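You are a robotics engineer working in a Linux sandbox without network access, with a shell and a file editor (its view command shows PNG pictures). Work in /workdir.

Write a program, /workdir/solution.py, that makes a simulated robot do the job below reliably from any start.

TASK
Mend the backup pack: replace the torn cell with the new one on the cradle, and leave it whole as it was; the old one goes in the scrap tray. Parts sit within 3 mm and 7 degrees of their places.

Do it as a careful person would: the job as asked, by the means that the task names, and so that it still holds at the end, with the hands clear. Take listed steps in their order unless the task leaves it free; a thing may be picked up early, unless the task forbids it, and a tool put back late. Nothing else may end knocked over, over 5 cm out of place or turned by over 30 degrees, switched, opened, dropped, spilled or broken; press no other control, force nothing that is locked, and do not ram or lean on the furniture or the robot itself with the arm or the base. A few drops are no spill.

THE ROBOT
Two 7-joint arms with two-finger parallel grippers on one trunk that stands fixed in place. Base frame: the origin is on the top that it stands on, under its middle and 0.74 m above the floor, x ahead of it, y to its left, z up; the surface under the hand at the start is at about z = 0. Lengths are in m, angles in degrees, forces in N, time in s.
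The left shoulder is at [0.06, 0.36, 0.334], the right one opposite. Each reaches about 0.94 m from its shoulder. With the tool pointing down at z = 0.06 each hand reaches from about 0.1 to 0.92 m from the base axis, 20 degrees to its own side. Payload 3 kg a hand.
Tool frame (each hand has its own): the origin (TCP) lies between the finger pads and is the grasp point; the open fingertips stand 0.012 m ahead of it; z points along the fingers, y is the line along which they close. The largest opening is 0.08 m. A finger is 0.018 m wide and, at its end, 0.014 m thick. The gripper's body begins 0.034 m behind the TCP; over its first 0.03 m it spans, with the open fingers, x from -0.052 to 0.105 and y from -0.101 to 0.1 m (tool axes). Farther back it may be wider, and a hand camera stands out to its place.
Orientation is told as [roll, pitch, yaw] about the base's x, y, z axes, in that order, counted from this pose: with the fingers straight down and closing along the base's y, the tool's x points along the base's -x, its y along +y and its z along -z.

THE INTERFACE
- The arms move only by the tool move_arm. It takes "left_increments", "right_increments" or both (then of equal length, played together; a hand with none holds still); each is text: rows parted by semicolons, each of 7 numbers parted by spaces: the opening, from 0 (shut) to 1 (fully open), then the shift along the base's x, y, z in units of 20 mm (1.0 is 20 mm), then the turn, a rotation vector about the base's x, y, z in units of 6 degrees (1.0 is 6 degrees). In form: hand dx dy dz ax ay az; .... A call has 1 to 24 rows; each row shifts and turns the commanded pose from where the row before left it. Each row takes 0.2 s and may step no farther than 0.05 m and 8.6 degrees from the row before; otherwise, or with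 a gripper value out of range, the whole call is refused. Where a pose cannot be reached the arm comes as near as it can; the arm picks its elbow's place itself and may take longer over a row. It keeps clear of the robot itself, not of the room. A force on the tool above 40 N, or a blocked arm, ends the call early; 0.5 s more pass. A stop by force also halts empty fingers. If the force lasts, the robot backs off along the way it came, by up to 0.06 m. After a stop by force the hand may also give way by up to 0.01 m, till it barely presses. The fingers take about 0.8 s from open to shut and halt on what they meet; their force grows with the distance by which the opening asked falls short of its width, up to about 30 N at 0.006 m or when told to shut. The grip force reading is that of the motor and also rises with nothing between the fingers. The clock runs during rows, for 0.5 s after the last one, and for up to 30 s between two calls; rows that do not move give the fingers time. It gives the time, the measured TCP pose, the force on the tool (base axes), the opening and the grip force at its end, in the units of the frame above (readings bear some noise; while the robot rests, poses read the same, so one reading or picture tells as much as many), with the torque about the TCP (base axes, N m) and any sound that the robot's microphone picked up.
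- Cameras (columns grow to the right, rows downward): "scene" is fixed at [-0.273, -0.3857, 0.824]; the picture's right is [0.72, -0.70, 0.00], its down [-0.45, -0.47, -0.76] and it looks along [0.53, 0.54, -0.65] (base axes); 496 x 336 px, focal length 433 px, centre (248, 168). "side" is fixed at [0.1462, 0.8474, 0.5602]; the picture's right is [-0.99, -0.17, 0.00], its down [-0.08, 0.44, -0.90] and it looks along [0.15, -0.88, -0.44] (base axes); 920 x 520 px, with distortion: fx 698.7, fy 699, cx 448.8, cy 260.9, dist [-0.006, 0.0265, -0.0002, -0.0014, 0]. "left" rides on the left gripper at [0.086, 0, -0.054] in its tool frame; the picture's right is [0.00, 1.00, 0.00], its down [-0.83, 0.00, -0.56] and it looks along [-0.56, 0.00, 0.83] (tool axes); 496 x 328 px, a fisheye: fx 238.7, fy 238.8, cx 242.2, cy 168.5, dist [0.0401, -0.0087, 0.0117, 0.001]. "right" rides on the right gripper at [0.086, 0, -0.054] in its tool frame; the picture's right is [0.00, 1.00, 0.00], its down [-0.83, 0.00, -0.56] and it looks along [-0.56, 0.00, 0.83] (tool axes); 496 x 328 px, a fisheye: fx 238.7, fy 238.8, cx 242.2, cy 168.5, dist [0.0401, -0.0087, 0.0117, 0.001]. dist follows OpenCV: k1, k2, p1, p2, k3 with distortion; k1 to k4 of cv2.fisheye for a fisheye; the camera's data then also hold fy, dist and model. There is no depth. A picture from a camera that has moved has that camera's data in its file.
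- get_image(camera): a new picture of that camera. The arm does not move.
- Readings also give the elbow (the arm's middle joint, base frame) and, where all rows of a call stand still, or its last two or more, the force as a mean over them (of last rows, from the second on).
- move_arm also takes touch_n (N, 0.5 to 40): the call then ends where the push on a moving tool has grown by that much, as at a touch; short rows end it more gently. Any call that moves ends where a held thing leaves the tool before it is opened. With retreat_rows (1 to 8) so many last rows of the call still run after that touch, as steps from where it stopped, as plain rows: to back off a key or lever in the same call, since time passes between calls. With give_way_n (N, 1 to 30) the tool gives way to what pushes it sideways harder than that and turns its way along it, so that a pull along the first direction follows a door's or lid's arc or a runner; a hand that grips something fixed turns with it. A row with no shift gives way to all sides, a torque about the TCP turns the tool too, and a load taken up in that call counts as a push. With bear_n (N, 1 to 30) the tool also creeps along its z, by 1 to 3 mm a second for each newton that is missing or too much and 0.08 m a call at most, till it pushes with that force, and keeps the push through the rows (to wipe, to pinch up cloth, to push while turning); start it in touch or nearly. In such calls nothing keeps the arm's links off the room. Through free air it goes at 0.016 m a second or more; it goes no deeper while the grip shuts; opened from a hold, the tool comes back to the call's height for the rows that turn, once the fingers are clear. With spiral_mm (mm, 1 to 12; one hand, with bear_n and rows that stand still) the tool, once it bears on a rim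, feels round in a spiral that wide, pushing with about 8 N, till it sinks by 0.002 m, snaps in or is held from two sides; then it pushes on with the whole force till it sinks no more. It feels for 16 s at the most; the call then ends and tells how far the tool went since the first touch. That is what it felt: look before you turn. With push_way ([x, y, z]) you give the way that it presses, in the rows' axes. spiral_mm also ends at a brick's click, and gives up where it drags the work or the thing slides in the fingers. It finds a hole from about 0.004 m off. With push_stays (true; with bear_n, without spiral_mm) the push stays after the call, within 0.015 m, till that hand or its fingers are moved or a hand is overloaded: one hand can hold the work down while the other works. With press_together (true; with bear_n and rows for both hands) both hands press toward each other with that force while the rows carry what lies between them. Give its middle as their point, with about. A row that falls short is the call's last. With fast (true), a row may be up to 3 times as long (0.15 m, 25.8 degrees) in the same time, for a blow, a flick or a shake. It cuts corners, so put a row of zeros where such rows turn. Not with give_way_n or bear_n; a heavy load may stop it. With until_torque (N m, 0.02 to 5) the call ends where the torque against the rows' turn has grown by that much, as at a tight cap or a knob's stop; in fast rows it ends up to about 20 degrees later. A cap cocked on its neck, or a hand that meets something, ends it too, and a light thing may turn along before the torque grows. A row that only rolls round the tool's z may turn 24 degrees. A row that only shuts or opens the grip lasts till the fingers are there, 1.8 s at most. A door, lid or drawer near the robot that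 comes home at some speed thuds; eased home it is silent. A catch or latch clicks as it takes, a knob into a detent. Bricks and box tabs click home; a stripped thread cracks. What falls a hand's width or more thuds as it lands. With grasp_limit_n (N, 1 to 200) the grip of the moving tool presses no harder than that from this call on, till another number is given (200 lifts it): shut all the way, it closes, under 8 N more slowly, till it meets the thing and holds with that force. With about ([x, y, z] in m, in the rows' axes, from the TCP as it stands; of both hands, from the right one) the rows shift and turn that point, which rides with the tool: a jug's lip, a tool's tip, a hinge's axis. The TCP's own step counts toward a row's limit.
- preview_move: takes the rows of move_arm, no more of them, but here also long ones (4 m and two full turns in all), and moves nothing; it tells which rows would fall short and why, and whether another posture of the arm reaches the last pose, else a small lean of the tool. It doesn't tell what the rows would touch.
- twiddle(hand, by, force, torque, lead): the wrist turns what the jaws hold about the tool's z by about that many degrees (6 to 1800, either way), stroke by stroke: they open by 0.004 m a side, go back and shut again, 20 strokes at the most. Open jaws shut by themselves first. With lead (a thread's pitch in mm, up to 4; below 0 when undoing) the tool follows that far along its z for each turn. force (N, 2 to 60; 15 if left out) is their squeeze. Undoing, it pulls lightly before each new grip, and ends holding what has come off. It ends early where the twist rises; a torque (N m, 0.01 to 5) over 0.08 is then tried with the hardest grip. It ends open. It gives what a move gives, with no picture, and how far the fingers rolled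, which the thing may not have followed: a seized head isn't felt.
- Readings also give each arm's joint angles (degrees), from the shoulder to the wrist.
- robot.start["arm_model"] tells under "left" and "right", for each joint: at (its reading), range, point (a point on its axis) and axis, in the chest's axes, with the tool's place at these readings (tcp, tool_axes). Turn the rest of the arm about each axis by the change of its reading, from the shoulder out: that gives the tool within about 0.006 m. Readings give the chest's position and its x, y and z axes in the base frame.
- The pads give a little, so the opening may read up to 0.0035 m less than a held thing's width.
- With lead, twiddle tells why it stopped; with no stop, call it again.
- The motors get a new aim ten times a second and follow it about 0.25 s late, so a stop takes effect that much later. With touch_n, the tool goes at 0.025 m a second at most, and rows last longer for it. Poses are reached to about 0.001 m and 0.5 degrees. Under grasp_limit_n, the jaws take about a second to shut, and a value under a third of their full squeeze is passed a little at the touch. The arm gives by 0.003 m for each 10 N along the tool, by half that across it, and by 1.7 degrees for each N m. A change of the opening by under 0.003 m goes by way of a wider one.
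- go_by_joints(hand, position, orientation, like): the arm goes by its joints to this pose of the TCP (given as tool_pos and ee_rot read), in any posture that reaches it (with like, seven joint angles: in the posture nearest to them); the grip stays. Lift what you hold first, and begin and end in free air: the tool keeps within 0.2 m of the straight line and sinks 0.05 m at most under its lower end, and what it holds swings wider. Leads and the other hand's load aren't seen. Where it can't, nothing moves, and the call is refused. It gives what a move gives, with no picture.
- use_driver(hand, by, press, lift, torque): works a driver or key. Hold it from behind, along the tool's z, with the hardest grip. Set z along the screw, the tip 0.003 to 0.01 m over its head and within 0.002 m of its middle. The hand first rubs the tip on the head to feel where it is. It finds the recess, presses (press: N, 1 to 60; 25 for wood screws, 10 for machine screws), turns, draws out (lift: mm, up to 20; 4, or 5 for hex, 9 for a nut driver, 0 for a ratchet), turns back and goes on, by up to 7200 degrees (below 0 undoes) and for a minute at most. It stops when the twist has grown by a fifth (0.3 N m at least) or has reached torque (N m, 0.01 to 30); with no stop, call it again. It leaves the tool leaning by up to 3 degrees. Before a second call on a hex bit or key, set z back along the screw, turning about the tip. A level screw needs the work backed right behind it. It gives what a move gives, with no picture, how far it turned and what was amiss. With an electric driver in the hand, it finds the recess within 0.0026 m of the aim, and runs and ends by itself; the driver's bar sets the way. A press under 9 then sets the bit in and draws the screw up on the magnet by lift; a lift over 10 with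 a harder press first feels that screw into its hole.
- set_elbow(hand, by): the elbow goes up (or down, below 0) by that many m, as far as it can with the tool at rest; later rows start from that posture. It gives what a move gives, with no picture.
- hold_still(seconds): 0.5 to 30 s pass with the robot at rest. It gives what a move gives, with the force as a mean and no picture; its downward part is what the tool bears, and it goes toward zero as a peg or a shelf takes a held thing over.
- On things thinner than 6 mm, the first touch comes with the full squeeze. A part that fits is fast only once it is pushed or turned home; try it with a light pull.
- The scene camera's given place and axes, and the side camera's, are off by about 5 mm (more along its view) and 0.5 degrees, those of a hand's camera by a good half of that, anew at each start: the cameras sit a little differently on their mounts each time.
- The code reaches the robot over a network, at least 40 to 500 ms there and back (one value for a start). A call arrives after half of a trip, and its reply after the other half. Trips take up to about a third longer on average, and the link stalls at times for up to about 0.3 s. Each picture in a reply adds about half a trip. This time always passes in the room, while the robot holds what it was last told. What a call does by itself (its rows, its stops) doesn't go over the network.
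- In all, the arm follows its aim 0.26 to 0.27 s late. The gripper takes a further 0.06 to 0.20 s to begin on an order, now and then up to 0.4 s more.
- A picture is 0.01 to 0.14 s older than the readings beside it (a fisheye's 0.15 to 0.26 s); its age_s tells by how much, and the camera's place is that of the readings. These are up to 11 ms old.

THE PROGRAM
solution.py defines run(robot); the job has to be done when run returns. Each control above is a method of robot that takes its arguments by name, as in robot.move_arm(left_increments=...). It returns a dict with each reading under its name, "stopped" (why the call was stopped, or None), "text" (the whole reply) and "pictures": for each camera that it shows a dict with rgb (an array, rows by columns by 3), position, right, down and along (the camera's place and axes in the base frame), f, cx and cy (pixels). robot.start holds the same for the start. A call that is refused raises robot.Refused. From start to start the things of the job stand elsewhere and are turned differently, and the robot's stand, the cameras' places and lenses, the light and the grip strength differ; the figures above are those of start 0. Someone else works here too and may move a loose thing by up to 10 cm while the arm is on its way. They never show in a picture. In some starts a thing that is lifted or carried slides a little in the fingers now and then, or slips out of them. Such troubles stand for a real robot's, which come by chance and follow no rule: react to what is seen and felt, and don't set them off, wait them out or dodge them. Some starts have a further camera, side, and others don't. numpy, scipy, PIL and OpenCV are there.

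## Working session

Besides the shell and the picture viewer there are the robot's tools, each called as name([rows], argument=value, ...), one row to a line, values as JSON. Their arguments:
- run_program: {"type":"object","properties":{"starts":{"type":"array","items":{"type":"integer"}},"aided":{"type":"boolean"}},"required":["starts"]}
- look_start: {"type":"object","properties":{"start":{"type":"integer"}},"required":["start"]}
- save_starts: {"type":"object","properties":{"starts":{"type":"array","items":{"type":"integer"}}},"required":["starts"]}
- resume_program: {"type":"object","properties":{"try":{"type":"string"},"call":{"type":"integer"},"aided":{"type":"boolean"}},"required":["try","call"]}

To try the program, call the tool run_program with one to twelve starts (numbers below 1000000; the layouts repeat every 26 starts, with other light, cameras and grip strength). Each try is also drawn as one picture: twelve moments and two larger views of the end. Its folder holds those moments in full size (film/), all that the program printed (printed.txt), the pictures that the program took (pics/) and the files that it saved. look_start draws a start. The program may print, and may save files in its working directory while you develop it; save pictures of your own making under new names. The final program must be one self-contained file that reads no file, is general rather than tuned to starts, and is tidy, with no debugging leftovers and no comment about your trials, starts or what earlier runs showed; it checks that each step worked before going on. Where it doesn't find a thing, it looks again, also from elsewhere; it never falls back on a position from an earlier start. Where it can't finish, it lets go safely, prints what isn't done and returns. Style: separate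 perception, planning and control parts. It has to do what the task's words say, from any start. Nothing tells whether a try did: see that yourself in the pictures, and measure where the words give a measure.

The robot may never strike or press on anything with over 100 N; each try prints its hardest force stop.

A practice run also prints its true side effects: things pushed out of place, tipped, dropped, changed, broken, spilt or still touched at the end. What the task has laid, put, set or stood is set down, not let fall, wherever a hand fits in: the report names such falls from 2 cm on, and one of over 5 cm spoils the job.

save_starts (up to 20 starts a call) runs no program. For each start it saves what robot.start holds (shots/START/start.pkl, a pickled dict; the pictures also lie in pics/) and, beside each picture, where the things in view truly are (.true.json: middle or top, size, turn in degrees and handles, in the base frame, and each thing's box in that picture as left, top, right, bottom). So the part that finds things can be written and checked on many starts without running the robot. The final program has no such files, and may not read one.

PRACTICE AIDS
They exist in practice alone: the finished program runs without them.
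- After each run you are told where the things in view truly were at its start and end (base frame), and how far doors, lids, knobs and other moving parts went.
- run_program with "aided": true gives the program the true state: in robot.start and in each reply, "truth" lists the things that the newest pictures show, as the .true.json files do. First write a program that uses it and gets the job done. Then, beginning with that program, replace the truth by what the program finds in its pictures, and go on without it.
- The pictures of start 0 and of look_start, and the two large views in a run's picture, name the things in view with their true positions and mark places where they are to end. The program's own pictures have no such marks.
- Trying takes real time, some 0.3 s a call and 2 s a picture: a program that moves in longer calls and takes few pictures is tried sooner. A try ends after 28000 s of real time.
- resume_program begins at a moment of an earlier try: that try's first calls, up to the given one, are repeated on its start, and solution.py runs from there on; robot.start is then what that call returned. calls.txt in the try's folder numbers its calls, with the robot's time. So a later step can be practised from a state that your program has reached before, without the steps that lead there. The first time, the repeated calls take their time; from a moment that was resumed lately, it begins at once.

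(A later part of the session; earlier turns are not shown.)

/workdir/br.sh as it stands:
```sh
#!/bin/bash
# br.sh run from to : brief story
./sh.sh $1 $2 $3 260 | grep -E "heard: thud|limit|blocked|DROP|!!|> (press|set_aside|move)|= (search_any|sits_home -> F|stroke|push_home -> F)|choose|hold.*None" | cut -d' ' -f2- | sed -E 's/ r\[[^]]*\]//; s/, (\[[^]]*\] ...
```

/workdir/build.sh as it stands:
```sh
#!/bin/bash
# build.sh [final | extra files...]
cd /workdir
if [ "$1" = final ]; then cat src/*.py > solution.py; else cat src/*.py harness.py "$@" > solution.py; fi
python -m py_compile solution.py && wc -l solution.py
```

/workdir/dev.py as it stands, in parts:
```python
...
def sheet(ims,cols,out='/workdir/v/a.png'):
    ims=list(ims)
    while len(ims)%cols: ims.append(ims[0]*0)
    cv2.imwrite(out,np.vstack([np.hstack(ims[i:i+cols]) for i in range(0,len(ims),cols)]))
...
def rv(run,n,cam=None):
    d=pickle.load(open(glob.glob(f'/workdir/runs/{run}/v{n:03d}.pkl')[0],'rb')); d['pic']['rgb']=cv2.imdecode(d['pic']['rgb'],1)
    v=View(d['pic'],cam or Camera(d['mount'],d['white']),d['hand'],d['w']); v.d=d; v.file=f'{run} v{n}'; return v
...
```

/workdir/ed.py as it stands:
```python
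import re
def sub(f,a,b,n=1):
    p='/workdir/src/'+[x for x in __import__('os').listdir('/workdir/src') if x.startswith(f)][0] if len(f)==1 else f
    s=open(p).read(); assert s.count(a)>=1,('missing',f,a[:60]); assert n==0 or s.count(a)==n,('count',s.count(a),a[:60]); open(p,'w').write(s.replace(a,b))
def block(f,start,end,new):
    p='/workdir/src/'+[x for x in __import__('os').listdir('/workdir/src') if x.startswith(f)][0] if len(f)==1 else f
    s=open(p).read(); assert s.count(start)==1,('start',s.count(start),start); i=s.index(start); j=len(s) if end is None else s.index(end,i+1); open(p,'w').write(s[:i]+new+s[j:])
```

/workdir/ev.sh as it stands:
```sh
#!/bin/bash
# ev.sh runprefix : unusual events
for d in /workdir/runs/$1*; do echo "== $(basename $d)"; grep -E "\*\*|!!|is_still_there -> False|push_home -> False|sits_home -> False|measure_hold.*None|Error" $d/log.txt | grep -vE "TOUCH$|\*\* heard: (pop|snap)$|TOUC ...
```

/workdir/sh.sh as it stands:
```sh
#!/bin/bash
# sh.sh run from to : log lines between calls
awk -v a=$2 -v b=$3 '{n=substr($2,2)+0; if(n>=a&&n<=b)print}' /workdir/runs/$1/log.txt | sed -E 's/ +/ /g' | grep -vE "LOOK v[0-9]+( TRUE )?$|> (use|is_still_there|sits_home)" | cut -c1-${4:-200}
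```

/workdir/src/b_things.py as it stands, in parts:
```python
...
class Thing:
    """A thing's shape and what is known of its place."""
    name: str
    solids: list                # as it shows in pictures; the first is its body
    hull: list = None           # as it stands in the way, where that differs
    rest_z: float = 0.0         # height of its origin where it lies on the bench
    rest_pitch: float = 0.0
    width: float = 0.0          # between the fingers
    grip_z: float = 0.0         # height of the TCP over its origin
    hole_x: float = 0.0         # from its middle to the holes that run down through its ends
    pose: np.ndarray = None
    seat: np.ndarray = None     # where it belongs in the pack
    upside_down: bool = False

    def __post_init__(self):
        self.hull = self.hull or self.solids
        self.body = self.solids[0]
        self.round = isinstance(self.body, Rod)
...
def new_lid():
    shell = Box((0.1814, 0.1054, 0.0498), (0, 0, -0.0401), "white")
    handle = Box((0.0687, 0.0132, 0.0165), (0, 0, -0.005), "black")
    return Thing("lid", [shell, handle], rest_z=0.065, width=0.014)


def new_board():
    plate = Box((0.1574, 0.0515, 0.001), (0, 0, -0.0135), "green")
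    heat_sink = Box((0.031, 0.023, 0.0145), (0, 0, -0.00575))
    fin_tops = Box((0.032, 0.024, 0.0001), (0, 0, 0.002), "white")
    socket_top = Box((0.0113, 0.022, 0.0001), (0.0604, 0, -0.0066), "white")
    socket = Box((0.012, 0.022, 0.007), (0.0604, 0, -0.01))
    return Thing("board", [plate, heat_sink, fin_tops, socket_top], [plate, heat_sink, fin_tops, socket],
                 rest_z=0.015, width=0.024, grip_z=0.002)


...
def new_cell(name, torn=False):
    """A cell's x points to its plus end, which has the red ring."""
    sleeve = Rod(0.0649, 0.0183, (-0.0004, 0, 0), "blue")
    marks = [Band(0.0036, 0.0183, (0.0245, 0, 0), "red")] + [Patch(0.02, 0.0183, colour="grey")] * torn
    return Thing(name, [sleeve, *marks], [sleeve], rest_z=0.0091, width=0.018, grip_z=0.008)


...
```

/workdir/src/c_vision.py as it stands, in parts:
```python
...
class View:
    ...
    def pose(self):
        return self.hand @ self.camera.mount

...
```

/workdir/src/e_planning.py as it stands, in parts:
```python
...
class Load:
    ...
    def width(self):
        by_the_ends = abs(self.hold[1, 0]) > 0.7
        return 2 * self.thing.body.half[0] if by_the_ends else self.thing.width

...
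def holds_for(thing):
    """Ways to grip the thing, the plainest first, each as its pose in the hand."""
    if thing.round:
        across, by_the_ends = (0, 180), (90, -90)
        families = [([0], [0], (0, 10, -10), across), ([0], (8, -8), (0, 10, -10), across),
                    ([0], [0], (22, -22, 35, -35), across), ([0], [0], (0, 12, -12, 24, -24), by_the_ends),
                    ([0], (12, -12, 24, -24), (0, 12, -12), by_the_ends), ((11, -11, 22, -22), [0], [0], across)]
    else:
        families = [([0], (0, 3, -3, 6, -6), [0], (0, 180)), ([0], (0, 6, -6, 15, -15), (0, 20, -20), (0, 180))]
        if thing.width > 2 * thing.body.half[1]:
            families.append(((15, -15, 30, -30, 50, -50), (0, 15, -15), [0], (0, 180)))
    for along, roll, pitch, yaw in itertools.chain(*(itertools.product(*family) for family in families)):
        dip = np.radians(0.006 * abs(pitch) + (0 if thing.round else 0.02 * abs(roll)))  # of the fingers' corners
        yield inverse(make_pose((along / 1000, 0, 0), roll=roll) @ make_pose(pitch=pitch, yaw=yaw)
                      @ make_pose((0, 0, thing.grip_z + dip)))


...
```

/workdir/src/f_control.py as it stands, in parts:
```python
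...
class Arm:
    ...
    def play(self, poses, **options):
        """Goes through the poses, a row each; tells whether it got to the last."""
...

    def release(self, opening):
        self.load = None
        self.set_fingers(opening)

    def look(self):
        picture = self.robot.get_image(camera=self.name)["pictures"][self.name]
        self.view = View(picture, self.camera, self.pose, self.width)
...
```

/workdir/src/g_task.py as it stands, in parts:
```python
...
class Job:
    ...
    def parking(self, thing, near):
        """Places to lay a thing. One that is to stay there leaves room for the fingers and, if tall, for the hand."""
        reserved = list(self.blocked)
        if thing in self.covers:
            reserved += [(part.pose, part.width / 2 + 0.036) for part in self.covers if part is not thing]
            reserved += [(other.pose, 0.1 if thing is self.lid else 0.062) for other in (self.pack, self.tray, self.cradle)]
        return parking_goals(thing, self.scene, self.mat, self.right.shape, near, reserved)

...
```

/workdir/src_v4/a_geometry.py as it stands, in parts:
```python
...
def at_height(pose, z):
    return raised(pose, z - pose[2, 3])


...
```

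```bash
cd /workdir && for r in 027_start221 027_start222; do grep -B1 -A2 "push_home -> True" runs/$r/log.txt | sed -E 's/ +/ /g; s/ r\[[^]]*\]//' | grep -v "push_home" | cut -c1-90; done
```

```text
 379.4 #266 . r n1 p[349.0, -46.5, 24.6] F[-0.1, 1.2, 7.2] w17.0 s-6 
 381.1 #267 . r n3 p[349.1, -46.1, 24.8] F[-0.6, 2.6, -0.4] w19.4 s-7 
 383.0 #268 . r n6 p[348.8, -47.1, 37.2] F[-1.2, 1.1, 0.2] w21.1 s-6 
--
 420.9 #299 . r n1 p[369.9, -31.6, 42.0] F[-2.0, 0.3, 6.8] w10.9 s-7 ** heard: snap
 423.0 #300 . r n3 p[369.8, -31.6, 42.0] F[0.5, -0.9, -0.5] w26.1 s-7 
 424.6 #301 . r n5 p[371.1, -31.3, 56.0] F[-0.5, -0.3, 0.2] w26.1 s-7 
--
 461.2 #334 . r n1 p[326.0, -29.5, 40.4] F[-2.2, -4.4, 4.6] w10.9 s-5 ** heard: snap
 463.1 #335 . r n3 p[326.0, -29.5, 40.4] F[-0.1, -0.5, -0.7] w26.2 s-5 
 464.7 #336 . r n5 p[325.9, -28.1, 56.3] F[0.9, 0.6, 0.4] w26.2 s-5 
--
 504.4 #367 . r n1 p[348.0, -30.0, 57.1] F[2.0, 0.5, -1.8] w23.1 s-2 ** heard: snap
 506.0 #368 . r n3 p[348.0, -30.0, 57.0] F[0.0, 0.5, 0.6] w38.6 s-2 
 507.7 #369 . r n5 p[347.7, -30.5, 72.5] F[0.4, -0.2, 0.0] w38.6 s-2 
--
 548.9 #405 . r n1 p[348.1, -29.3, 79.6] F[-5.7, -6.1, 17.8] w13.7 s-2 ** heard: snap
 551.2 #406 . r n3 p[348.1, -29.4, 79.5] F[0.2, -0.3, -0.1] w27.9 s-2 
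 552.9 #407 . r n5 p[348.9, -28.9, 89.0] F[0.3, -0.3, 0.0] w27.9 s-2 
 404.0 #263 . r n1 p[298.5, 4.7, 23.9] F[-0.5, -0.7, 5.9] w17.0 s5 
 406.7 #264 . r n3 p[298.6, 4.2, 24.6] F[0.1, -2.0, 2.8] w19.5 s5 
 408.4 #265 . r n5 p[296.8, 3.6, 37.0] F[0.1, -0.4, -0.1] w21.2 s6 
--
 444.9 #293 . r n1 p[320.1, 20.6, 39.8] F[0.0, 0.9, 3.3] w11.4 s6 ** heard: snap
 446.4 #294 . r n3 p[319.7, 20.3, 39.0] F[0.3, -0.2, 0.4] w26.2 s6 
 448.1 #295 . r n5 p[319.7, 19.5, 55.9] F[-0.1, 0.1, 0.5] w26.2 s5 
--
 487.5 #323 . r n1 p[275.8, 20.4, 40.7] F[-0.6, -1.2, 4.4] w11.1 s-0 ** heard: snap
 489.4 #324 . r n3 p[275.8, 20.4, 40.6] F[-0.2, -0.7, -0.1] w26.2 s0 
 491.1 #325 . r n5 p[275.7, 20.3, 55.0] F[-0.7, 0.6, 0.3] w26.2 s0 
--
 534.3 #356 . r n8 T p[297.9, 20.2, 57.4] F[-0.6, -0.2, -0.5] w23.3 s1 ** heard: snap
 535.8 #357 . r n3 p[297.9, 20.2, 57.4] F[-0.5, -0.7, 0.8] w38.4 s1 
 537.6 #358 . r n6 p[298.0, 20.7, 73.5] F[-0.3, 0.2, -0.5] w38.4 s1 
--
 581.2 #393 . r n1 p[298.1, 20.1, 78.7] F[-4.3, -6.8, 22.0] w13.8 s1 ** heard: snap
 583.5 #394 . r n3 p[298.1, 20.1, 78.7] F[0.0, 0.2, 0.1] w27.7 s1 
 584.6 #395 . r n5 p[298.0, 20.7, 76.6] F[-1.0, 1.5, 0.1] w27.7 s1 ** stopped in row 3 (ri
```

```bash
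cd /workdir && python - <<'E'
from ed import *
sub('f','''    def release(self, opening):
        self.load = None
''','''    def release(self, opening):
        """Takes back any downward push, then opens the fingers."""
        self.load = None
        if self.aim[2, 3] < self.pose[2, 3] - 0.003:
            self.play([at_height(self.aim, self.pose[2, 3] - 0.002)])
''')
sub('g',"""            reserved += [(other.pose, 0.1 if thing is self.lid else 0.062) for other in (self.pack, self.tray, self.cradle)]
""","""            radius = 0.1 if thing is self.lid else 0.062
            reserved += [(other.pose, radius) for other in (self.pack, self.tray, self.cradle)]
""")
E
./build.sh
```

```text
1820 solution.py
```

run_program(starts=[224,225,226,227,228,229,230,231,232,233,234,235], aided=false)

```text
start 224: the program ran to its end; ended at 582 s after 451 calls; force stops 0; side effects: none; picture: runs/028_start224/film.png
truly, at the start (base frame, m): cell middle [0.172, 0.21, 0.017], turned -78.0 degrees; pack lid middle [0.348, 0.02, 0.049], turned -90.0 degrees; scrap top [0.303, -0.2, 0.004], turned -90.0 degrees; pack leaflet middle [0.536, -0.056, 0.133], turned -90.0 degrees; scrap tray middle [0.303, -0.2, 0.013], turned -90.0 degrees; thumb nut middle [0.483, -0.44, 0.007], turned -90.0 degrees
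truly, at the end (base frame, m): cell middle [0.347, 0.004, 0.017], turned -90.0 degrees; pack lid middle [0.348, 0.02, 0.049], turned -90.0 degrees; torn cell middle [0.318, -0.2, 0.013], turned -75.0 degrees; scrap top [0.303, -0.2, 0.004], turned -90.0 degrees; pack leaflet middle [0.536, -0.056, 0.133], turned -90.0 degrees; scrap tray middle [0.303, -0.2, 0.013], turned -90.0 degrees; cradle middle [0.172, 0.21, 0.008], turned -78.0 degrees
The new cell is in, the pack is closed and the torn cell lies in the scrap tray.

start 225: the program ran to its end; ended at 761 s after 467 calls; force stops 0; side effects: none; picture: runs/028_start225/film.png
truly, at the start (base frame, m): cell middle [0.095, 0.12, 0.017], turned -112.0 degrees; pack lid middle [0.248, -0.03, 0.049], turned -90.0 degrees; scrap top [0.203, -0.25, 0.004], turned -90.0 degrees; pack leaflet middle [0.438, 0.058, 0.133], turned -94.0 degrees; thumb nut middle [0.383, -0.49, 0.007], turned -90.0 degrees; scrap tray middle [0.203, -0.25, 0.013], turned -90.0 degrees; thumb nut middle [0.383, -0.555, 0.007], turned -90.0 degrees; lower holder middle [0.308, -0.525, 0.043], turned -90.0 degrees
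truly, at the end (base frame, m): cell middle [0.248, -0.045, 0.017], turned -90.0 degrees; cell clip middle [0.27, -0.03, 0.032], turned -90.0 degrees; protection board middle [0.248, -0.03, 0.05], turned -90.0 degrees; pack lid middle [0.248, -0.03, 0.049], turned -90.0 degrees; torn cell middle [0.203, -0.249, 0.013], turned 165.0 degrees; scrap top [0.203, -0.25, 0.004], turned -90.0 degrees; pack leaflet middle [0.438, 0.058, 0.133], turned -94.0 degrees; cradle middle [0.095, 0.12, 0.008], turned -112.0 degrees; scrap tray middle [0.203, -0.25, 0.013], turned -90.0 degrees
The new cell is in, the pack is closed and the torn cell lies in the scrap tray.

start 226: the program ran to its end; ended at 584 s after 423 calls; force stops 0; side effects: none; picture: runs/028_start226/film.png
truly, at the start (base frame, m): cell middle [0.105, 0.126, 0.017], turned -115.0 degrees; pack lid middle [0.298, 0.02, 0.049], turned -90.0 degrees; scrap top [0.253, -0.2, 0.004], turned -90.0 degrees; pack leaflet middle [0.531, 0.134, 0.133], turned -102.0 degrees; thumb nut middle [0.433, -0.44, 0.007], turned -90.0 degrees; scrap tray middle [0.253, -0.2, 0.013], turned -90.0 degrees; thumb nut middle [0.433, -0.505, 0.007], turned -90.0 degrees; lower holder middle [0.358, -0.475, 0.043], turned -90.0 degrees
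truly, at the end (base frame, m): cell middle [0.298, 0.068, 0.017], turned -90.0 degrees; cell middle [0.299, 0.036, 0.017], turned -90.0 degrees; cell middle [0.297, 0.004, 0.017], turned -90.0 degrees; cell middle [0.299, -0.028, 0.017], turned -90.0 degrees; cell clip middle [0.276, 0.02, 0.032], turned -90.0 degrees; cell clip middle [0.32, 0.02, 0.032], turned -90.0 degrees; protection board middle [0.298, 0.02, 0.05], turned -90.0 degrees; pack lid middle [0.298, 0.02, 0.049], turned -90.0 degrees; torn cell middle [0.253, -0.2, 0.013], turned -90.0 degrees; scrap top [0.253, -0.2, 0.004], turned -90.0 degrees; pack leaflet middle [0.531, 0.134, 0.133], turned -102.0 degrees; scrap tray middle [0.253, -0.2, 0.013], turned -90.0 degrees; cradle middle [0.105, 0.127, 0.008], turned -115.0 degrees
The new cell is in, the pack is closed and the torn cell lies in the scrap tray.

start 227: the program ran to its end; ended at 564 s after 418 calls; force stops 0; side effects: none; picture: runs/028_start227/film.png
truly, at the start (base frame, m): cell middle [0.108, 0.146, 0.017], turned -54.0 degrees; pack lid middle [0.248, -0.03, 0.049], turned -90.0 degrees; scrap top [0.203, -0.25, 0.004], turned -90.0 degrees; pack leaflet middle [0.446, -0.157, 0.133], turned -94.0 degrees; thumb nut middle [0.383, -0.49, 0.007], turned -90.0 degrees; scrap tray middle [0.203, -0.25, 0.013], turned -90.0 degrees; lower holder middle [0.308, -0.525, 0.043], turned -90.0 degrees; thumb nut middle [0.383, -0.555, 0.007], turned -90.0 degrees; module cell middle [0.203, -0.488, 0.037], turned 51.0 degrees
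truly, at the end (base frame, m): cell middle [0.247, -0.047, 0.017], turned -90.0 degrees; pack lid middle [0.248, -0.03, 0.049], turned -90.0 degrees; torn cell middle [0.201, -0.25, 0.013], turned 165.0 degrees; scrap top [0.203, -0.25, 0.004], turned -90.0 degrees; pack leaflet middle [0.446, -0.157, 0.133], turned -94.0 degrees; scrap tray middle [0.203, -0.25, 0.013], turned -90.0 degrees; cradle middle [0.108, 0.146, 0.008], turned -54.0 degrees
The new cell is in, the pack is closed and the torn cell lies in the scrap tray.

start 228: the program ran to its end; ended at 505 s after 380 calls; force stops 0; side effects: none; picture: runs/028_start228/film.png
truly, at the start (base frame, m): cell middle [0.223, 0.236, 0.017], turned -88.0 degrees; pack lid middle [0.298, 0.07, 0.049], turned -90.0 degrees; scrap top [0.253, -0.15, 0.004], turned -90.0 degrees; pack leaflet middle [0.504, 0.166, 0.133], turned -84.0 degrees
truly, at the end (base frame, m): cell middle [0.297, 0.054, 0.017], turned -90.0 degrees; pack lid middle [0.298, 0.07, 0.049], turned -90.0 degrees; torn cell middle [0.267, -0.137, 0.013], turned -75.0 degrees; scrap top [0.253, -0.15, 0.004], turned -90.0 degrees; pack leaflet middle [0.504, 0.166, 0.133], turned -84.0 degrees; cradle middle [0.223, 0.237, 0.008], turned -88.0 degrees; scrap tray middle [0.253, -0.15, 0.013], turned -90.0 degrees
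The new cell is in, the pack is closed and the torn cell lies in the scrap tray.

start 229: the program ran to its end; ended at 704 s after 392 calls; force stops 0; side effects: none; picture: runs/028_start229/film.png
truly, at the start (base frame, m): cell middle [0.149, 0.069, 0.017], turned -62.0 degrees; pack lid middle [0.348, -0.03, 0.049], turned -90.0 degrees; scrap top [0.303, -0.25, 0.004], turned -90.0 degrees; pack leaflet middle [0.554, -0.128, 0.133], turned -91.0 degrees; thumb nut middle [0.483, -0.49, 0.007], turned -90.0 degrees; thumb nut middle [0.483, -0.555, 0.007], turned -90.0 degrees; lower holder middle [0.408, -0.525, 0.043], turned -90.0 degrees; scrap tray middle [0.303, -0.25, 0.013], turned -90.0 degrees; module cell middle [0.303, -0.488, 0.037], turned 51.0 degrees; module cell middle [0.303, -0.526, 0.037], turned -43.0 degrees
truly, at the end (base frame, m): cell middle [0.348, 0.018, 0.017], turned -90.0 degrees; cell middle [0.348, -0.013, 0.017], turned -90.0 degrees; cell middle [0.347, -0.046, 0.017], turned -90.0 degrees; cell middle [0.348, -0.077, 0.017], turned -90.0 degrees; cell clip middle [0.37, -0.03, 0.032], turned -90.0 degrees; protection board middle [0.348, -0.03, 0.05], turned -90.0 degrees; pack lid middle [0.348, -0.03, 0.049], turned -90.0 degrees; torn cell middle [0.301, -0.251, 0.013], turned -90.0 degrees; scrap top [0.303, -0.25, 0.004], turned -90.0 degrees; pack leaflet middle [0.554, -0.128, 0.133], turned -91.0 degrees; scrap tray middle [0.303, -0.25, 0.013], turned -90.0 degrees; cradle middle [0.149, 0.07, 0.008], turned -62.0 degrees
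The new cell is in, the pack is closed and the torn cell lies in the scrap tray.

start 230: the program ran to its end; ended at 794 s after 616 calls; force stops 0; side effects: none; picture: runs/028_start230/film.png
truly, at the start (base frame, m): cell middle [0.207, 0.262, 0.017], turned -54.0 degrees; pack lid middle [0.348, 0.07, 0.049], turned -90.0 degrees; scrap top [0.303, -0.15, 0.004], turned -90.0 degrees; pack leaflet middle [0.567, 0.156, 0.133], turned -96.0 degrees; scrap tray middle [0.303, -0.15, 0.013], turned -90.0 degrees; thumb nut middle [0.483, -0.39, 0.007], turned -90.0 degrees
truly, at the end (base frame, m): cell middle [0.347, 0.054, 0.017], turned -90.0 degrees; pack lid middle [0.348, 0.07, 0.049], turned -90.0 degrees; torn cell middle [0.316, -0.15, 0.013], turned -120.0 degrees; scrap top [0.303, -0.15, 0.004], turned -90.0 degrees; pack leaflet middle [0.567, 0.156, 0.133], turned -96.0 degrees; scrap tray middle [0.303, -0.15, 0.013], turned -90.0 degrees; cradle middle [0.207, 0.263, 0.008], turned -54.0 degrees
Trying again: the far clip slipped out of the fingers.
The new cell is in, the pack is closed and the torn cell lies in the scrap tray.

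start 231: the program ran to its end; ended at 778 s after 429 calls; force stops 0; side effects: none; picture: runs/028_start231/film.png
truly, at the start (base frame, m): cell middle [0.211, 0.077, 0.017], turned -104.0 degrees; pack lid middle [0.348, -0.03, 0.049], turned -90.0 degrees; scrap top [0.303, -0.25, 0.004], turned -90.0 degrees; pack leaflet middle [0.552, -0.126, 0.133], turned -89.0 degrees; thumb nut middle [0.483, -0.49, 0.007], turned -90.0 degrees; scrap tray middle [0.303, -0.25, 0.013], turned -90.0 degrees; lower holder middle [0.408, -0.525, 0.043], turned -90.0 degrees; module cell middle [0.303, -0.488, 0.037], turned 51.0 degrees; thumb nut middle [0.483, -0.555, 0.007], turned -90.0 degrees; module cell middle [0.303, -0.526, 0.037], turned -43.0 degrees; module cell middle [0.263, -0.488, 0.037], turned -90.0 degrees
truly, at the end (base frame, m): cell middle [0.348, 0.018, 0.017], turned -90.0 degrees; cell middle [0.348, -0.014, 0.017], turned -90.0 degrees; cell middle [0.348, -0.046, 0.017], turned -91.0 degrees; cell middle [0.348, -0.077, 0.017], turned -90.0 degrees; cell clip middle [0.37, -0.03, 0.032], turned -90.0 degrees; protection board middle [0.348, -0.03, 0.05], turned -90.0 degrees; pack lid middle [0.348, -0.03, 0.049], turned -90.0 degrees; torn cell middle [0.303, -0.25, 0.013], turned -90.0 degrees; scrap top [0.303, -0.25, 0.004], turned -90.0 degrees; pack leaflet middle [0.552, -0.126, 0.133], turned -89.0 degrees; cradle middle [0.211, 0.078, 0.008], turned -104.0 degrees; scrap tray middle [0.303, -0.25, 0.013], turned -90.0 degrees
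Trying again: the far clip slipped out of the fingers.
The new cell is in, the pack is closed and the torn cell lies in the scrap tray.

start 232: the program ran to its end; ended at 474 s after 372 calls; force stops 0; side effects: none; picture: runs/028_start232/film.png
truly, at the start (base frame, m): cell middle [0.207, 0.173, 0.017], turned -96.0 degrees; pack lid middle [0.348, 0.07, 0.049], turned -90.0 degrees; scrap top [0.303, -0.15, 0.004], turned -90.0 degrees; pack leaflet middle [0.576, 0.049, 0.133], turned -106.0 degrees; thumb nut middle [0.483, -0.39, 0.007], turned -90.0 degrees; thumb nut middle [0.483, -0.455, 0.007], turned -90.0 degrees; suction cup middle [0.288, 0.633, 0.018], turned -90.0 degrees
truly, at the end (base frame, m): cell middle [0.347, 0.054, 0.017], turned -90.0 degrees; pack lid middle [0.348, 0.07, 0.049], turned -90.0 degrees; torn cell middle [0.319, -0.149, 0.013], turned -120.0 degrees; scrap top [0.303, -0.15, 0.004], turned -90.0 degrees; pack leaflet middle [0.576, 0.049, 0.133], turned -106.0 degrees; cradle middle [0.207, 0.173, 0.008], turned -96.0 degrees; scrap tray middle [0.303, -0.15, 0.013], turned -90.0 degrees
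The new cell is in, the pack is closed and the torn cell lies in the scrap tray.

start 233: the program ran to its end; ended at 559 s after 415 calls; force stops 0; side effects: none; picture: runs/028_start233/film.png
truly, at the start (base frame, m): cell middle [0.266, 0.364, 0.017], turned -59.0 degrees; pack lid middle [0.298, 0.12, 0.049], turned -90.0 degrees; scrap top [0.253, -0.1, 0.004], turned -90.0 degrees; pack leaflet middle [0.51, 0.245, 0.133], turned -86.0 degrees; cradle middle [0.265, 0.365, 0.008], turned -59.0 degrees
truly, at the end (base frame, m): cell middle [0.297, 0.105, 0.017], turned -90.0 degrees; pack lid middle [0.298, 0.12, 0.049], turned -90.0 degrees; torn cell middle [0.267, -0.101, 0.013], turned -90.0 degrees; scrap top [0.253, -0.1, 0.004], turned -90.0 degrees; pack leaflet middle [0.51, 0.245, 0.133], turned -86.0 degrees; scrap tray middle [0.253, -0.1, 0.013], turned -90.0 degrees; cradle middle [0.265, 0.365, 0.008], turned -59.0 degrees
The new cell is in, the pack is closed and the torn cell lies in the scrap tray.

start 234: the program ran to its end; ended at 588 s after 400 calls; force stops 0; side effects: none; picture: runs/028_start234/film.png
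truly, at the start (base frame, m): cell middle [0.157, 0.165, 0.017], turned -99.0 degrees; pack lid middle [0.298, 0.02, 0.049], turned -90.0 degrees; scrap top [0.253, -0.2, 0.004], turned -90.0 degrees; pack leaflet middle [0.537, 0.116, 0.133], turned -97.0 degrees
truly, at the end (base frame, m): cell middle [0.298, 0.068, 0.017], turned -90.0 degrees; cell middle [0.299, 0.036, 0.017], turned -90.0 degrees; cell middle [0.298, -0.029, 0.017], turned -90.0 degrees; cell clip middle [0.276, 0.02, 0.032], turned -90.0 degrees; cell clip middle [0.32, 0.02, 0.032], turned -90.0 degrees; protection board middle [0.298, 0.02, 0.05], turned -90.0 degrees; pack lid middle [0.298, 0.02, 0.049], turned -90.0 degrees; torn cell middle [0.254, -0.2, 0.013], turned -90.0 degrees; scrap top [0.253, -0.2, 0.004], turned -90.0 degrees; pack leaflet middle [0.537, 0.116, 0.133], turned -97.0 degrees; cradle middle [0.157, 0.165, 0.008], turned -99.0 degrees; scrap tray middle [0.253, -0.2, 0.013], turned -90.0 degrees
The new cell is in, the pack is closed and the torn cell lies in the scrap tray.

start 235: the program ran to its end; ended at 529 s after 381 calls; force stops 0; side effects: none; picture: runs/028_start235/film.png
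truly, at the start (base frame, m): cell middle [0.287, 0.207, 0.017], turned -106.0 degrees; pack lid middle [0.348, -0.03, 0.049], turned -90.0 degrees; scrap top [0.303, -0.25, 0.004], turned -90.0 degrees; pack leaflet middle [0.54, -0.053, 0.133], turned -90.0 degrees; scrap tray middle [0.303, -0.25, 0.013], turned -90.0 degrees; thumb nut middle [0.483, -0.49, 0.007], turned -90.0 degrees; module cell middle [0.303, -0.488, 0.037], turned 51.0 degrees; lower holder middle [0.408, -0.525, 0.043], turned -90.0 degrees; thumb nut middle [0.483, -0.555, 0.007], turned -90.0 degrees; module cell middle [0.263, -0.488, 0.037], turned -90.0 degrees; module cell middle [0.303, -0.526, 0.037], turned -43.0 degrees; module cell middle [0.263, -0.526, 0.037], turned 4.0 degrees; module cell middle [0.303, -0.564, 0.037], turned 145.0 degrees; cell caddy middle [0.283, -0.545, 0.01], turned -90.0 degrees; module cell middle [0.263, -0.564, 0.037], turned -168.0 degrees; cradle middle [0.287, 0.208, 0.008], turned -106.0 degrees
truly, at the end (base frame, m): cell middle [0.348, 0.018, 0.017], turned -90.0 degrees; cell middle [0.349, -0.014, 0.017], turned -90.0 degrees; cell middle [0.348, -0.046, 0.017], turned -90.0 degrees; cell middle [0.347, -0.077, 0.017], turned -90.0 degrees; cell clip middle [0.37, -0.03, 0.032], turned -90.0 degrees; protection board middle [0.348, -0.03, 0.05], turned -90.0 degrees; pack lid middle [0.348, -0.03, 0.049], turned -90.0 degrees; torn cell middle [0.302, -0.251, 0.013], turned -90.0 degrees; scrap top [0.303, -0.25, 0.004], turned -90.0 degrees; pack leaflet middle [0.54, -0.053, 0.133], turned -90.0 degrees; scrap tray middle [0.303, -0.25, 0.013], turned -90.0 degrees; cradle middle [0.287, 0.206, 0.008], turned -106.0 degrees
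The new cell is in, the pack is closed and the torn cell lies in the scrap tray.
```

```bash
cd /workdir && ./ev.sh 028 10 150; ./br.sh 028_start230 0 1000 | sed -n 12,60p
```

```text
== 028_start224
 337.9 #251 = is_still_there -> False
== 028_start225
== 028_start226
 344.8 #241 = measure_hold(v42, new cell, [1.2 0.0 -9.7|0.0 -21.9 180.0]) -> None cpu 1.1
 356.0 #247 = measure_hold(v43, new cell, [1.2 0.0 -9.7|0.0 -21.9 180.0]) -> None cpu 1.1
== 028_start227
 470.8 #347 = is_still_there -> False
== 028_start228
== 028_start229
== 028_start230
 235.0 #167 . r n11 p[316.2, 224.5, 86.6] F[-1.0, 0.4, 0.5] w0.0 s4 ** stopped in row 9 (right hand): the held thing left the tool
 235.0 #167 !! Mishap in park: the far clip slipped out of the fingers
== 028_start231
 498.2 #273 !! Mishap in pick_up: the far clip slipped out of the fingers
 499.4 #274 . l n7 p[519.7, 220.6, 60.3] F[0.0, 0.1, -1.0] w0.0 s-5 ** stopped in row 1 (left hand): the held thing left the tool
== 028_start232
== 028_start233
== 028_start234
 534.1 #365 = is_still_there -> False
== 028_start235
245.7 #178 S(v30,v31,v32), far clip -> [245.5 153.9 11.8|0 0.5 106.3]
245.7 #179 G(hold[-30 -0 -5.2|-15 0 0],0.026)
289.5 #212 > move(torn cell, ., .)
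289.5 #213 G(hold[0 0 -8|0 0 0],0.0188)
328.1 #245 > move(new cell, ., .)
328.1 #246 G(hold[0 0 -8|0 0 -90],0.0789)
347.7 #260 > set_aside(new cell, .)
386.2 #287 S(v50,v51,v52), new cell -> [474.6 -179.7 9.1|-0 1.4 -0.7]
386.2 #288 G(hold[0 0 -8|0 0 0],0.032)
425 #319 > move(far clip, ., .)
425 #320 G(hold[0 0 0|0 0 0],0.026)
441 #333 > set_aside(far clip, .)
476.3 #359 = stroke -> True
489.5 #371 S(v62,v63,v64), far clip -> [263.6 224 14.3|-0 -0.6 90.7]
489.5 #372 G(hold[0 0 0|0 0 0],0.026)
508.2 #386 > set_aside(far clip, .)
544.2 #413 = stroke -> True
557.4 #425 S(v69,v70,v71), far clip -> [290.3 279.6 13.5|-0 -0.1 90.2]
557.4 #426 G(hold[0 0 0|0 0 0],0.026)
575 #439 > set_aside(far clip, .)
609.1 #463 = stroke -> True
622.2 #475 S(v76,v77,v78), far clip -> [287.7 280.4 13.4|-0 -0.4 90.5]
622.2 #476 G(hold[0 0 0|0 0 0],0.026)
662 #505 > move(near clip, ., .)
662 #506 G(hold[0 0 0|0 0 0],0.026)
701.7 #540 > move(board, ., .)
701.7 #541 G(hold[0 0 -2|0 0 0],0.038)
743.8 #573 > move(lid, ., .)
743.8 #574 G(hold[0 0 0|0 0 0],0.028)
```

```bash
cd /workdir && ./br.sh 025_start181 0 3000 | tail -42 | head -16; echo; ./br.sh 025_start176 0 3000 | head -24; ls runs/025_start181/film runs/025_start176/film | tr '\n' ' '
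```

```text
203.6 #151 !! pick_up: no hand gets at the board
238.4 #163 S(v27,v28,v29), board -> [371.7 74.9 24.7|24.8 -0.7 90]
238.4 #163 GNone
238.4 #163 GNone
238.4 #163 !! pick_up: no hand gets at the board
273.8 #176 S(v30,v31,v32), board -> [371.7 75.3 24.8|24.8 -0.5 90]
273.8 #176 GNone
273.8 #176 GNone
273.8 #176 !! pick_up: no hand gets at the board
305.9 #188 S(v33,v34,v35), board -> [371.5 75.3 24.8|25 -0.5 90.1]
305.9 #188 GNone
305.9 #188 GNone
305.9 #188 !! pick_up: no hand gets at the board
338 #200 S(v36,v37,v38), board -> [371.6 75.3 24.9|24.6 -0.2 90]
338 #200 GNone
338 #200 GNone

95.2 #68 S(v10,v11,v12), new cell -> [223.7 235.8 15.5|0 -0.4 2.7]
95.2 #68 > move(lid, ., .)
95.2 #69 G(hold[0 0 0|0 0 0],0.028)
118.3 #84 ** DROP lid from [231.9 93.2 147.7|0 -0.3 100.7]
120.8 #86 !! park: the lid slipped out of the fingers
130.8 #97 S(v15,v16,v17), lid -> [112.5 30.4 85.1|-0.2 -0.6 110.2]
130.8 #98 G(hold[0 0 0|0 0 0],0.028)
150.6 #110 !! pick_up: the fingers didn't close on the lid
161.9 #122 S(v19,v20,v21), lid -> None
175.4 #133 S(v22,v23,v24), lid -> None
189.8 #140 S(v25,v26), lid -> [110.5 31.2 85.1|-3 1.3 111]
199.7 #151 S(v27,v28,v29), lid -> None
214.6 #163 S(v30,v31,v32), lid -> None
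224.1 #166 S(v33), lid -> [111.5 32.4 87.8|-1.3 -0.3 110.1]
233 #177 S(v34,v35,v36), lid -> None
247.7 #188 S(v37,v38,v39), lid -> None
262.6 #194 S(v40,v41), lid -> [109.6 27.8 87.8|-0.5 -1.2 110.3]
274.4 #206 S(v42,v43,v44), lid -> None
288.6 #218 S(v45,v46,v47), lid -> None
288.6 #218 !! find_again: the lid is nowhere to be seen
302 #229 S(v48,v49,v50), lid -> None
316.5 #241 S(v51,v52,v53), lid -> None
329.1 #248 S(v54,v55), lid -> [108.8 30.7 85.2|-3.9 1.2 110.9]
339.3 #259 S(v56,v57,v58), lid -> [-103.8 115.3 90.1|26.9 2.6 92.1]
runs/025_start176/film: 00_0s.png 01_50s.png 02_94s.png 03_149s.png 04_246s.png 05_438s.png 06_776s.png 07_1029s.png 08_1296s.png 09_1614s.png 10_2047s.png 11_2411s.png  runs/025_start181/film: 00_0s.png 01_25s.png 02_49s.png 03_73s.png 04_97s.png 05_125s.png 06_147s.png 07_183s.png 08_237s.png 09_359s.png 10_462s.png 11_564s.png 
```

```bash
cd /workdir && cat dev.py | head -70; cat inject.py
```

```text
import pickle,json,glob,numpy as np
def layout(s):
    o={}
    for f in glob.glob(f'/workdir/shots/{s%26}/pics/*.true.json'):
        for t in json.load(open(f))['things']: o[t['name']]=t
    for f in glob.glob(f'/workdir/runs/008_start{s}/x_*.pkl'):
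        for t in pickle.load(open(f,'rb'))['truth'] or []: o.setdefault(t['name'],t)
    return o
import cv2,os,sys
def source(upto='z'):
    return ''.join(open(f).read() for f in sorted(glob.glob('/workdir/src/*.py')) if os.path.basename(f)[0]<=upto)
exec(compile(source(),'lib','exec'),globals())
def load(f,cam):
    d=pickle.load(open(f,'rb')); v=View(d['pic'],cam,make_pose(d['p'],*d['rpy']),d['w']); v.truth=d.get('truth'); v.file=f; return v
def draw(v,items=(),sc=2,fingers=False,txt=None):
    im=cv2.resize(v.raw[:,:,::-1].astype(np.uint8),None,fx=sc,fy=sc,interpolation=cv2.INTER_CUBIC)
    P=lambda p:tuple(int(x) for x in np.clip(np.round((p+.5)*sc-.5),-9999,9999))
    for solids,pose in items:
        for s in solids:
            pts,_,_=s.outline(transform(inverse(pose),v.eye))
            for p in v.project(transform(pose,pts)): cv2.circle(im,P(p),1,(0,0,255),-1)
        for e in all_edges([v],solids,pose,2):
            for p in e.pixels: cv2.circle(im,P(p),1,(0,255,0),-1)
    if fingers:
        for b in finger_boxes(v.opening):
            for p in v.project(transform(v.hand,b.surface(0.002))): cv2.circle(im,P(p),0,(255,0,255),-1)
    im=np.ascontiguousarray(im[::-1,::-1])
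    cv2.putText(im,txt or v.file[-28:],(5,16),0,.5,(0,0,255),2)
    return im
def sheet(ims,cols,out='/workdir/v/a.png'):
    ims=list(ims)
    while len(ims)%cols: ims.append(ims[0]*0)
    cv2.imwrite(out,np.vstack([np.hstack(ims[i:i+cols]) for i in range(0,len(ims),cols)]))
def fmt(p): return '[%.1f %.1f %.1f | %.1f %.1f %.1f]'%(*(p[:3,3]*1000),*angles_of(p))
STARTS=(0,1,2,5,8,11,15,17,19,21,24,25)
def calib(s,h):
    c=np.array(layout(s)['pack lid']['centre'])
    cam=Camera(); vs=[load(f'/workdir/runs/008_start{s}/x_{h}{n}.pkl',cam) for n in('c0','c1','c2','s0')]
    g=make_pose([c[0],c[1],.079],yaw=90)
    cam.white=np.median(sample(vs[3].raw,vs[3].project(transform(g,[[x,y,-.015] for x in(-.07,-.05,.05,.07) for y in(-.04,-.03,.03,.04)]))),0)
    for v in vs: v.balance()
    fit_outline(vs[:3],new_lid().solids,g,(10,10,0,0,0,3),mount_slack=(4,4,6,.5,.5,.5))
    return cam
def rv(run,n,cam=None):
    d=pickle.load(open(glob.glob(f'/workdir/runs/{run}/v{n:03d}.pkl')[0],'rb')); d['pic']['rgb']=cv2.imdecode(d['pic']['rgb'],1)
    v=View(d['pic'],cam or Camera(d['mount'],d['white']),d['hand'],d['w']); v.d=d; v.file=f'{run} v{n}'; return v
class Fake_:
    def __init__(s,start): s.start=start
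def mkjob(run,n,mat=None):
    s=int(run.split('start')[1])%26
    j=Job(Fake_(pickle.load(open(f'/workdir/shots/{s}/start.pkl','rb')))); v=rv(run,n)
    for t in j.scene.things: t.pose=v.d['poses'].get(t.name); t.seat=v.d['seats'].get(t.name)
    j.arm=getattr(j,v.d['arm']); j.arm.pose=j.arm.aim=v.hand; j.arm.width=v.opening; j.arm.camera=v.camera
    if mat: j.mat=FreeMat([rv(run,k) for k in mat],j.pack)
    return j,v
def why(scene,shape,hand,opening,load=None):
    c,r=shape.spheres(hand); tips=np.vstack([b.surface() for b in finger_boxes(opening)])
    sets=[('arm',c,r),('hand',transform(hand,HAND_POINTS),0),('tips',transform(hand,tips),0)]
    if load: sets.append(('load',transform(hand@load.hold,load.thing.surface),0))
    out=[]
    for i,o in enumerate(scene.robot+scene.walls+[t for t in scene.things if t.pose is not None and not(load and t is load.thing)]):
        for n,p,rr in sets:
            g=o.gap(p)-rr
            if g.min()<0.004: out.append('%s-%s[%d] %.0f'%(getattr(o,'name',i),n,g.argmin(),g.min()*1000))
    return out
def wire(v,items,sc=4,box=None,col=(0,255,255)):
    im=cv2.resize(np.clip((v.raw[:,:,::-1]/255)**.6*255,0,255).astype(np.uint8),None,fx=sc,fy=sc,interpolation=cv2.INTER_CUBIC); allp=[]
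    for solids,pose in items:
        for s in solids:
            eye=transform(inverse(pose),v.eye)

import random as _rnd
_play=Arm.play; _DROPS={}
def _play2(s,poses,**o):
    j=_S['job']
    if s.load and not o and len(poses)>=4 and s.pose[2,3]>0.055 and _S.get('budget',0)>0 and _rnd.random()<0.6:
        k=_rnd.randint(1,len(poses)); _S['budget']-=1
        if _play(s,poses[:k]):
            _log('** DROP %s from %s'%(s.load.thing.name,_f(s.load.thing.pose)))
            s.opening=min(.08,s.width+.012); _play(s,[s.aim]*2); s.opening=0; s.load.hold=s.load.hold; _play(s,[raised(s.aim,.02)]+[raised(s.aim,.02)]*3)
        return _play(s,poses[k:] or poses[-1:])
    return _play(s,poses,**o)
Arm.play=_play2
_mv=Job.move
def _mv2(s,*a): _S['budget']=1; return _mv(s,*a)
Job.move=_mv2
_pr=print
def print(t):
    if 'slipped' not in t: _pr(t[:90])
```

```bash
cd /workdir && python - <<'E'
from dev import *
ims=[]
for run,n in (('025_start176',15),('025_start176',18),('025_start176',20),('025_start181',27)):
    v=rv(run,n); ims.append(np.ascontiguousarray(np.clip((v.raw[::-1,::-1,::-1]/255)**.75*255,0,255).astype(np.uint8)))
for f in ('runs/025_start176/film/04_246s.png','runs/025_start181/film/09_359s.png'):
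    ims.append(cv2.resize(cv2.imread(f),(496,328)))
sheet(ims,2)
E
./sh.sh 025_start176 97 112 150 | grep -v "= search("
```

```text
 130.8 #97 LOOK v17 TRUE torn cell [0.298, 0.054, 0.017] y-90.0 t90
 130.8 #97 fit (v15,v16,v17) lid n=16 [112.5 30.4 85.1|-0.2 -0.6 110.2] share 0.74 like 0.80
 130.8 #97 = search_anyhow((v15,v16,v17), lid, [230.7 92.6 65.0|0.0 0.0 101.1], (leaflet,cradle)) -> [112.5 30.4 85.1|-0.2 -0.6 110.2] cpu 1.6
 130.8 #97 > pick_up(lid, .)
 130.8 #98 = choose_grip() -> (hold[0.0 0.0 0.0|0.0 0.0 0.0],0.028)
 137.7 #100 . r n20 p[110.7, 30.6, 185.5] r[-0.4, -0.8, 110.4] F[0.2, -0.5, -0.3] w79.9 s-1 
 138.8 #101 . r n3 p[111.0, 31.8, 133.8] r[-0.2, -0.6, 110.3] F[0.5, -0.3, -0.2] w79.9 s-1 
 138.8 #102 LOOK v18 TRUE pack lid [0.111, 0.032, 0.035] y-70.0 t180
 138.8 #102 fit (v18) lid n=1 [111.1 31.3 85.1|-0.2 -0.6 110.3] share 0.67 like 0.83
 138.8 #102 = is_still_there -> True
 140.9 #103 . r n3 p[111.3, 31.7, 134.0] r[-0.2, -0.6, 110.2] F[-0.4, -0.2, 0.7] w28.0 s-0 
 142.1 #104 . r n3 p[111.7, 30.4, 107.7] r[-0.2, -0.6, 110.3] F[-0.8, 0.6, 0.5] w28.0 s-0 
 142.9 #105 . r n1 p[110.4, 30.8, 107.1] r[-0.2, -0.6, 110.3] F[0.3, 0.0, 0.0] w28.0 s0 
 144.9 #106 . r n7 T p[111.2, 30.6, 85.8] r[-0.2, -0.6, 110.2] F[0.3, -0.1, 1.0] w28.0 s1 
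 146.4 #107 . r n3 p[111.2, 30.6, 85.8] r[-0.2, -0.6, 110.2] F[-0.4, -0.7, 0.3] w0.1 s1 
 147.8 #108 . r n3 p[111.2, 30.6, 85.7] r[-0.2, -0.6, 110.3] F[0.4, -0.3, 0.2] w30.8 s1 
 149.4 #109 . r n5 p[110.7, 30.1, 101.7] r[-0.2, -0.6, 110.3] F[0.3, 0.0, -0.4] w30.8 s0 
 150.6 #110 . r n3 p[111.0, 30.7, 136.1] r[-0.2, -0.6, 110.2] F[0.7, 0.5, 0.4] w30.8 s-1 
 150.6 #110 !! Mishap in pick_up: the fingers didn't close on the lid
 151.6 #111 . r n2 p[111.1, 30.5, 146.6] r[-0.2, -0.6, 110.2] F[0.5, -0.3, -0.8] w30.8 s-1 
 151.6 #111 > find_again(lid)
```

View /workdir/v/a.png

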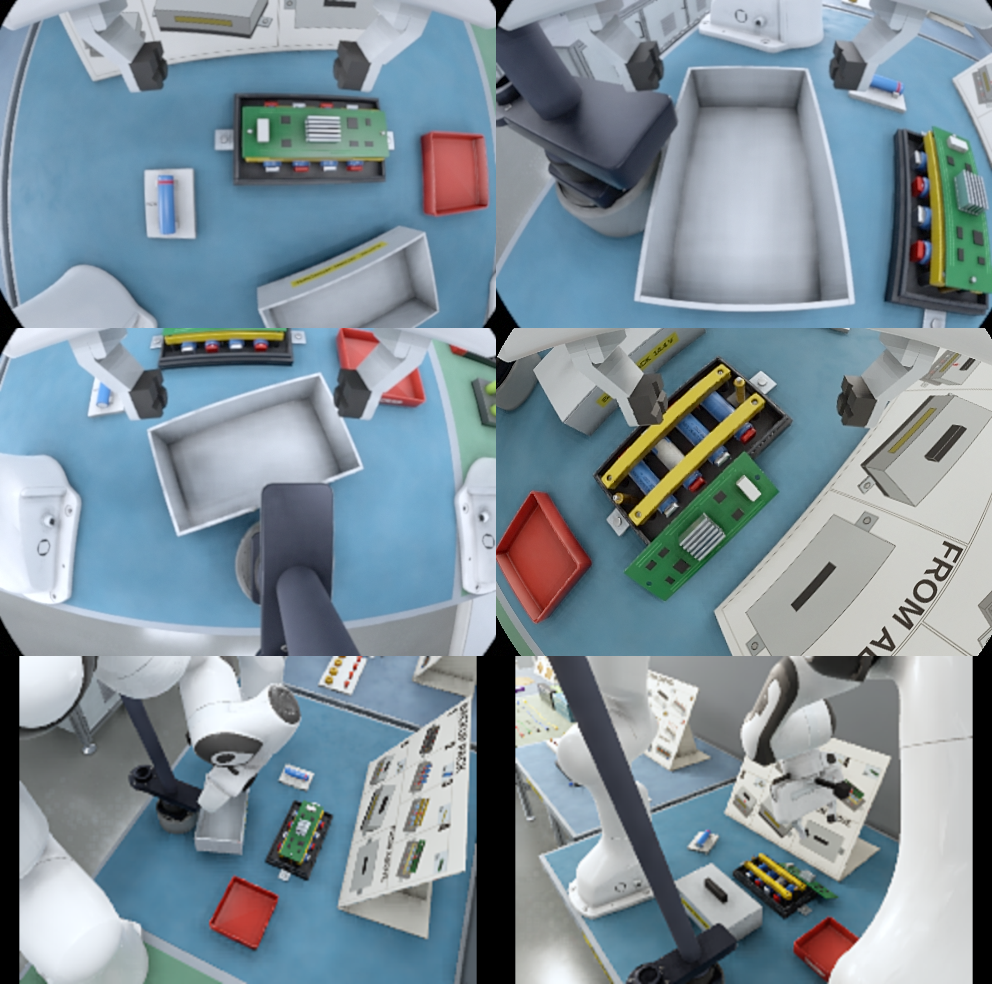

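```bash
cd /workdir && python - <<'E'
from ed import *
sub('b',"""    width: float = 0.0          # between the fingers
""","""    width: float = 0.0          # between the fingers
    length: float = 0.0         # between the fingers, where it can be gripped by the ends as well
""")
sub('b',"rest_z=0.065, width=0.014)","rest_z=0.065, width=0.014, length=0.07)")
sub('b',"width=0.024, grip_z","width=0.024, length=0.032, grip_z")
sub('b',"width=0.018, grip_z","width=0.018, length=0.065, grip_z")
sub('e',"return 2 * self.thing.body.half[0] if by_the_ends","return self.thing.length if by_the_ends")
block('e','''    if thing.round:
        across, by_the_ends''','''    for along, roll, pitch, yaw in''','''    across = (0, 180)
    by_the_ends = ([0], [0], (0, 12, -12, 24, -24, 36, -36), (90, -90))
    if thing.round:
        families = [([0], [0], (0, 10, -10), across), ([0], (8, -8), (0, 10, -10), across),
                    ([0], [0], (22, -22, 35, -35), across), by_the_ends, ((11, -11, 22, -22), [0], [0], across)]
    else:
        families = [([0], (0, 3, -3, 6, -6), [0], across), ([0], (0, 6, -6, 15, -15), (0, 20, -20), across),
                    by_the_ends if thing.length else ((15, -15, 30, -30, 50, -50), (0, 15, -15), [0], across)]
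''')
E
sed -n '/^def holds_for/,/^def squared/p' src/e_planning.py; cat mkresume.py | head -30; python mkresume.py 025_start181 27 2 3
```

```text
def holds_for(thing):
    """Ways to grip the thing, the plainest first, each as its pose in the hand."""
    across = (0, 180)
    by_the_ends = ([0], [0], (0, 12, -12, 24, -24, 36, -36), (90, -90))
    if thing.round:
        families = [([0], [0], (0, 10, -10), across), ([0], (8, -8), (0, 10, -10), across),
                    ([0], [0], (22, -22, 35, -35), across), by_the_ends, ((11, -11, 22, -22), [0], [0], across)]
    else:
        families = [([0], (0, 3, -3, 6, -6), [0], across), ([0], (0, 6, -6, 15, -15), (0, 20, -20), across),
                    by_the_ends if thing.length else ((15, -15, 30, -30, 50, -50), (0, 15, -15), [0], across)]
    for along, roll, pitch, yaw in itertools.chain(*(itertools.product(*family) for family in families)):
        dip = np.radians(0.006 * abs(pitch) + (0 if thing.round else 0.02 * abs(roll)))  # of the fingers' corners
        yield inverse(make_pose((along / 1000, 0, 0), roll=roll) @ make_pose(pitch=pitch, yaw=yaw)
                      @ make_pose((0, 0, thing.grip_z + dip)))


def squared(thing, hold):
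"""mkresume.py RUN VIEW FIRST_STEP [LAST_STEP]: writes resume.py, which restores the job's state as of that view."""
from dev import *
import base64,zlib
run,n,first=sys.argv[1],int(sys.argv[2]),int(sys.argv[3]); last=int(sys.argv[4]) if len(sys.argv)>4 else first
ds=[pickle.load(open(f'/workdir/runs/{run}/v{k:03d}.pkl','rb')) for k in range(n+1)]
cams={d['arm']:(d['mount'],d['white']) for d in ds}
allv=[pickle.load(open(f,'rb')) for f in sorted(glob.glob(f'/workdir/runs/{run}/v*.pkl'))]
cams={d['arm']:(d['mount'],d['white']) for d in allv}
j,v=mkjob(run,n)
if not any(d['arm']=='left' for d in allv[8:]):
    cam=Camera(*cams['left']); vs=[rv(run,k,cam) for k in range(8) if allv[k]['arm']=='left' and allv[k]['hand'][2,3]<.25]
    j.lid.pose=j.lid.seat; calibrate(vs,j.lid); cams['left']=(cam.mount,cam.white)
C={k:Camera(*c) for k,c in cams.items()}
mat=FreeMat([rv(run,k,C[ds[k]['arm']]) for k in range(12) if ds[k]['hand'][2,3]>.3],j.pack)
blob=base64.b64encode(zlib.compress(pickle.dumps(dict(cams=cams,low=mat.low,room=mat.room.astype(np.float16),poses=v.d['poses'],seats=v.d['seats'],arm=v.d['arm'])))).decode()
open('resume.py','w').write(f'''
import base64 as _b, zlib as _z
def _restore(robot):
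    d=_pk.loads(_z.decompress(_b.b64decode({blob!r}))); j=Job(robot)
    for t in j.scene.things: t.pose=d['poses'].get(t.name); t.seat=d['seats'].get(t.name)
    for k,c in d['cams'].items(): getattr(j,k).camera=Camera(*c)
    j.arm=getattr(j,d['arm']); j.mat=FreeMat.__new__(FreeMat); j.mat.low=d['low']; j.mat.room=d['room'].astype(float); j.scene.fence_in(*j.mat.corners())
    return j
def _run(robot):
    j=_restore(robot)
    for name,step in j.steps()[{first}:{last}+1]:
        try: step(); print('done',name)
        except GiveUp as e: print('gave up',name,e); break
    j.stand_clear()
''')
call 156 right ['take off the board', 'take off the near clip']
```

```bash
cd /workdir && ./build.sh resume.py
```

```text
1834 solution.py
```

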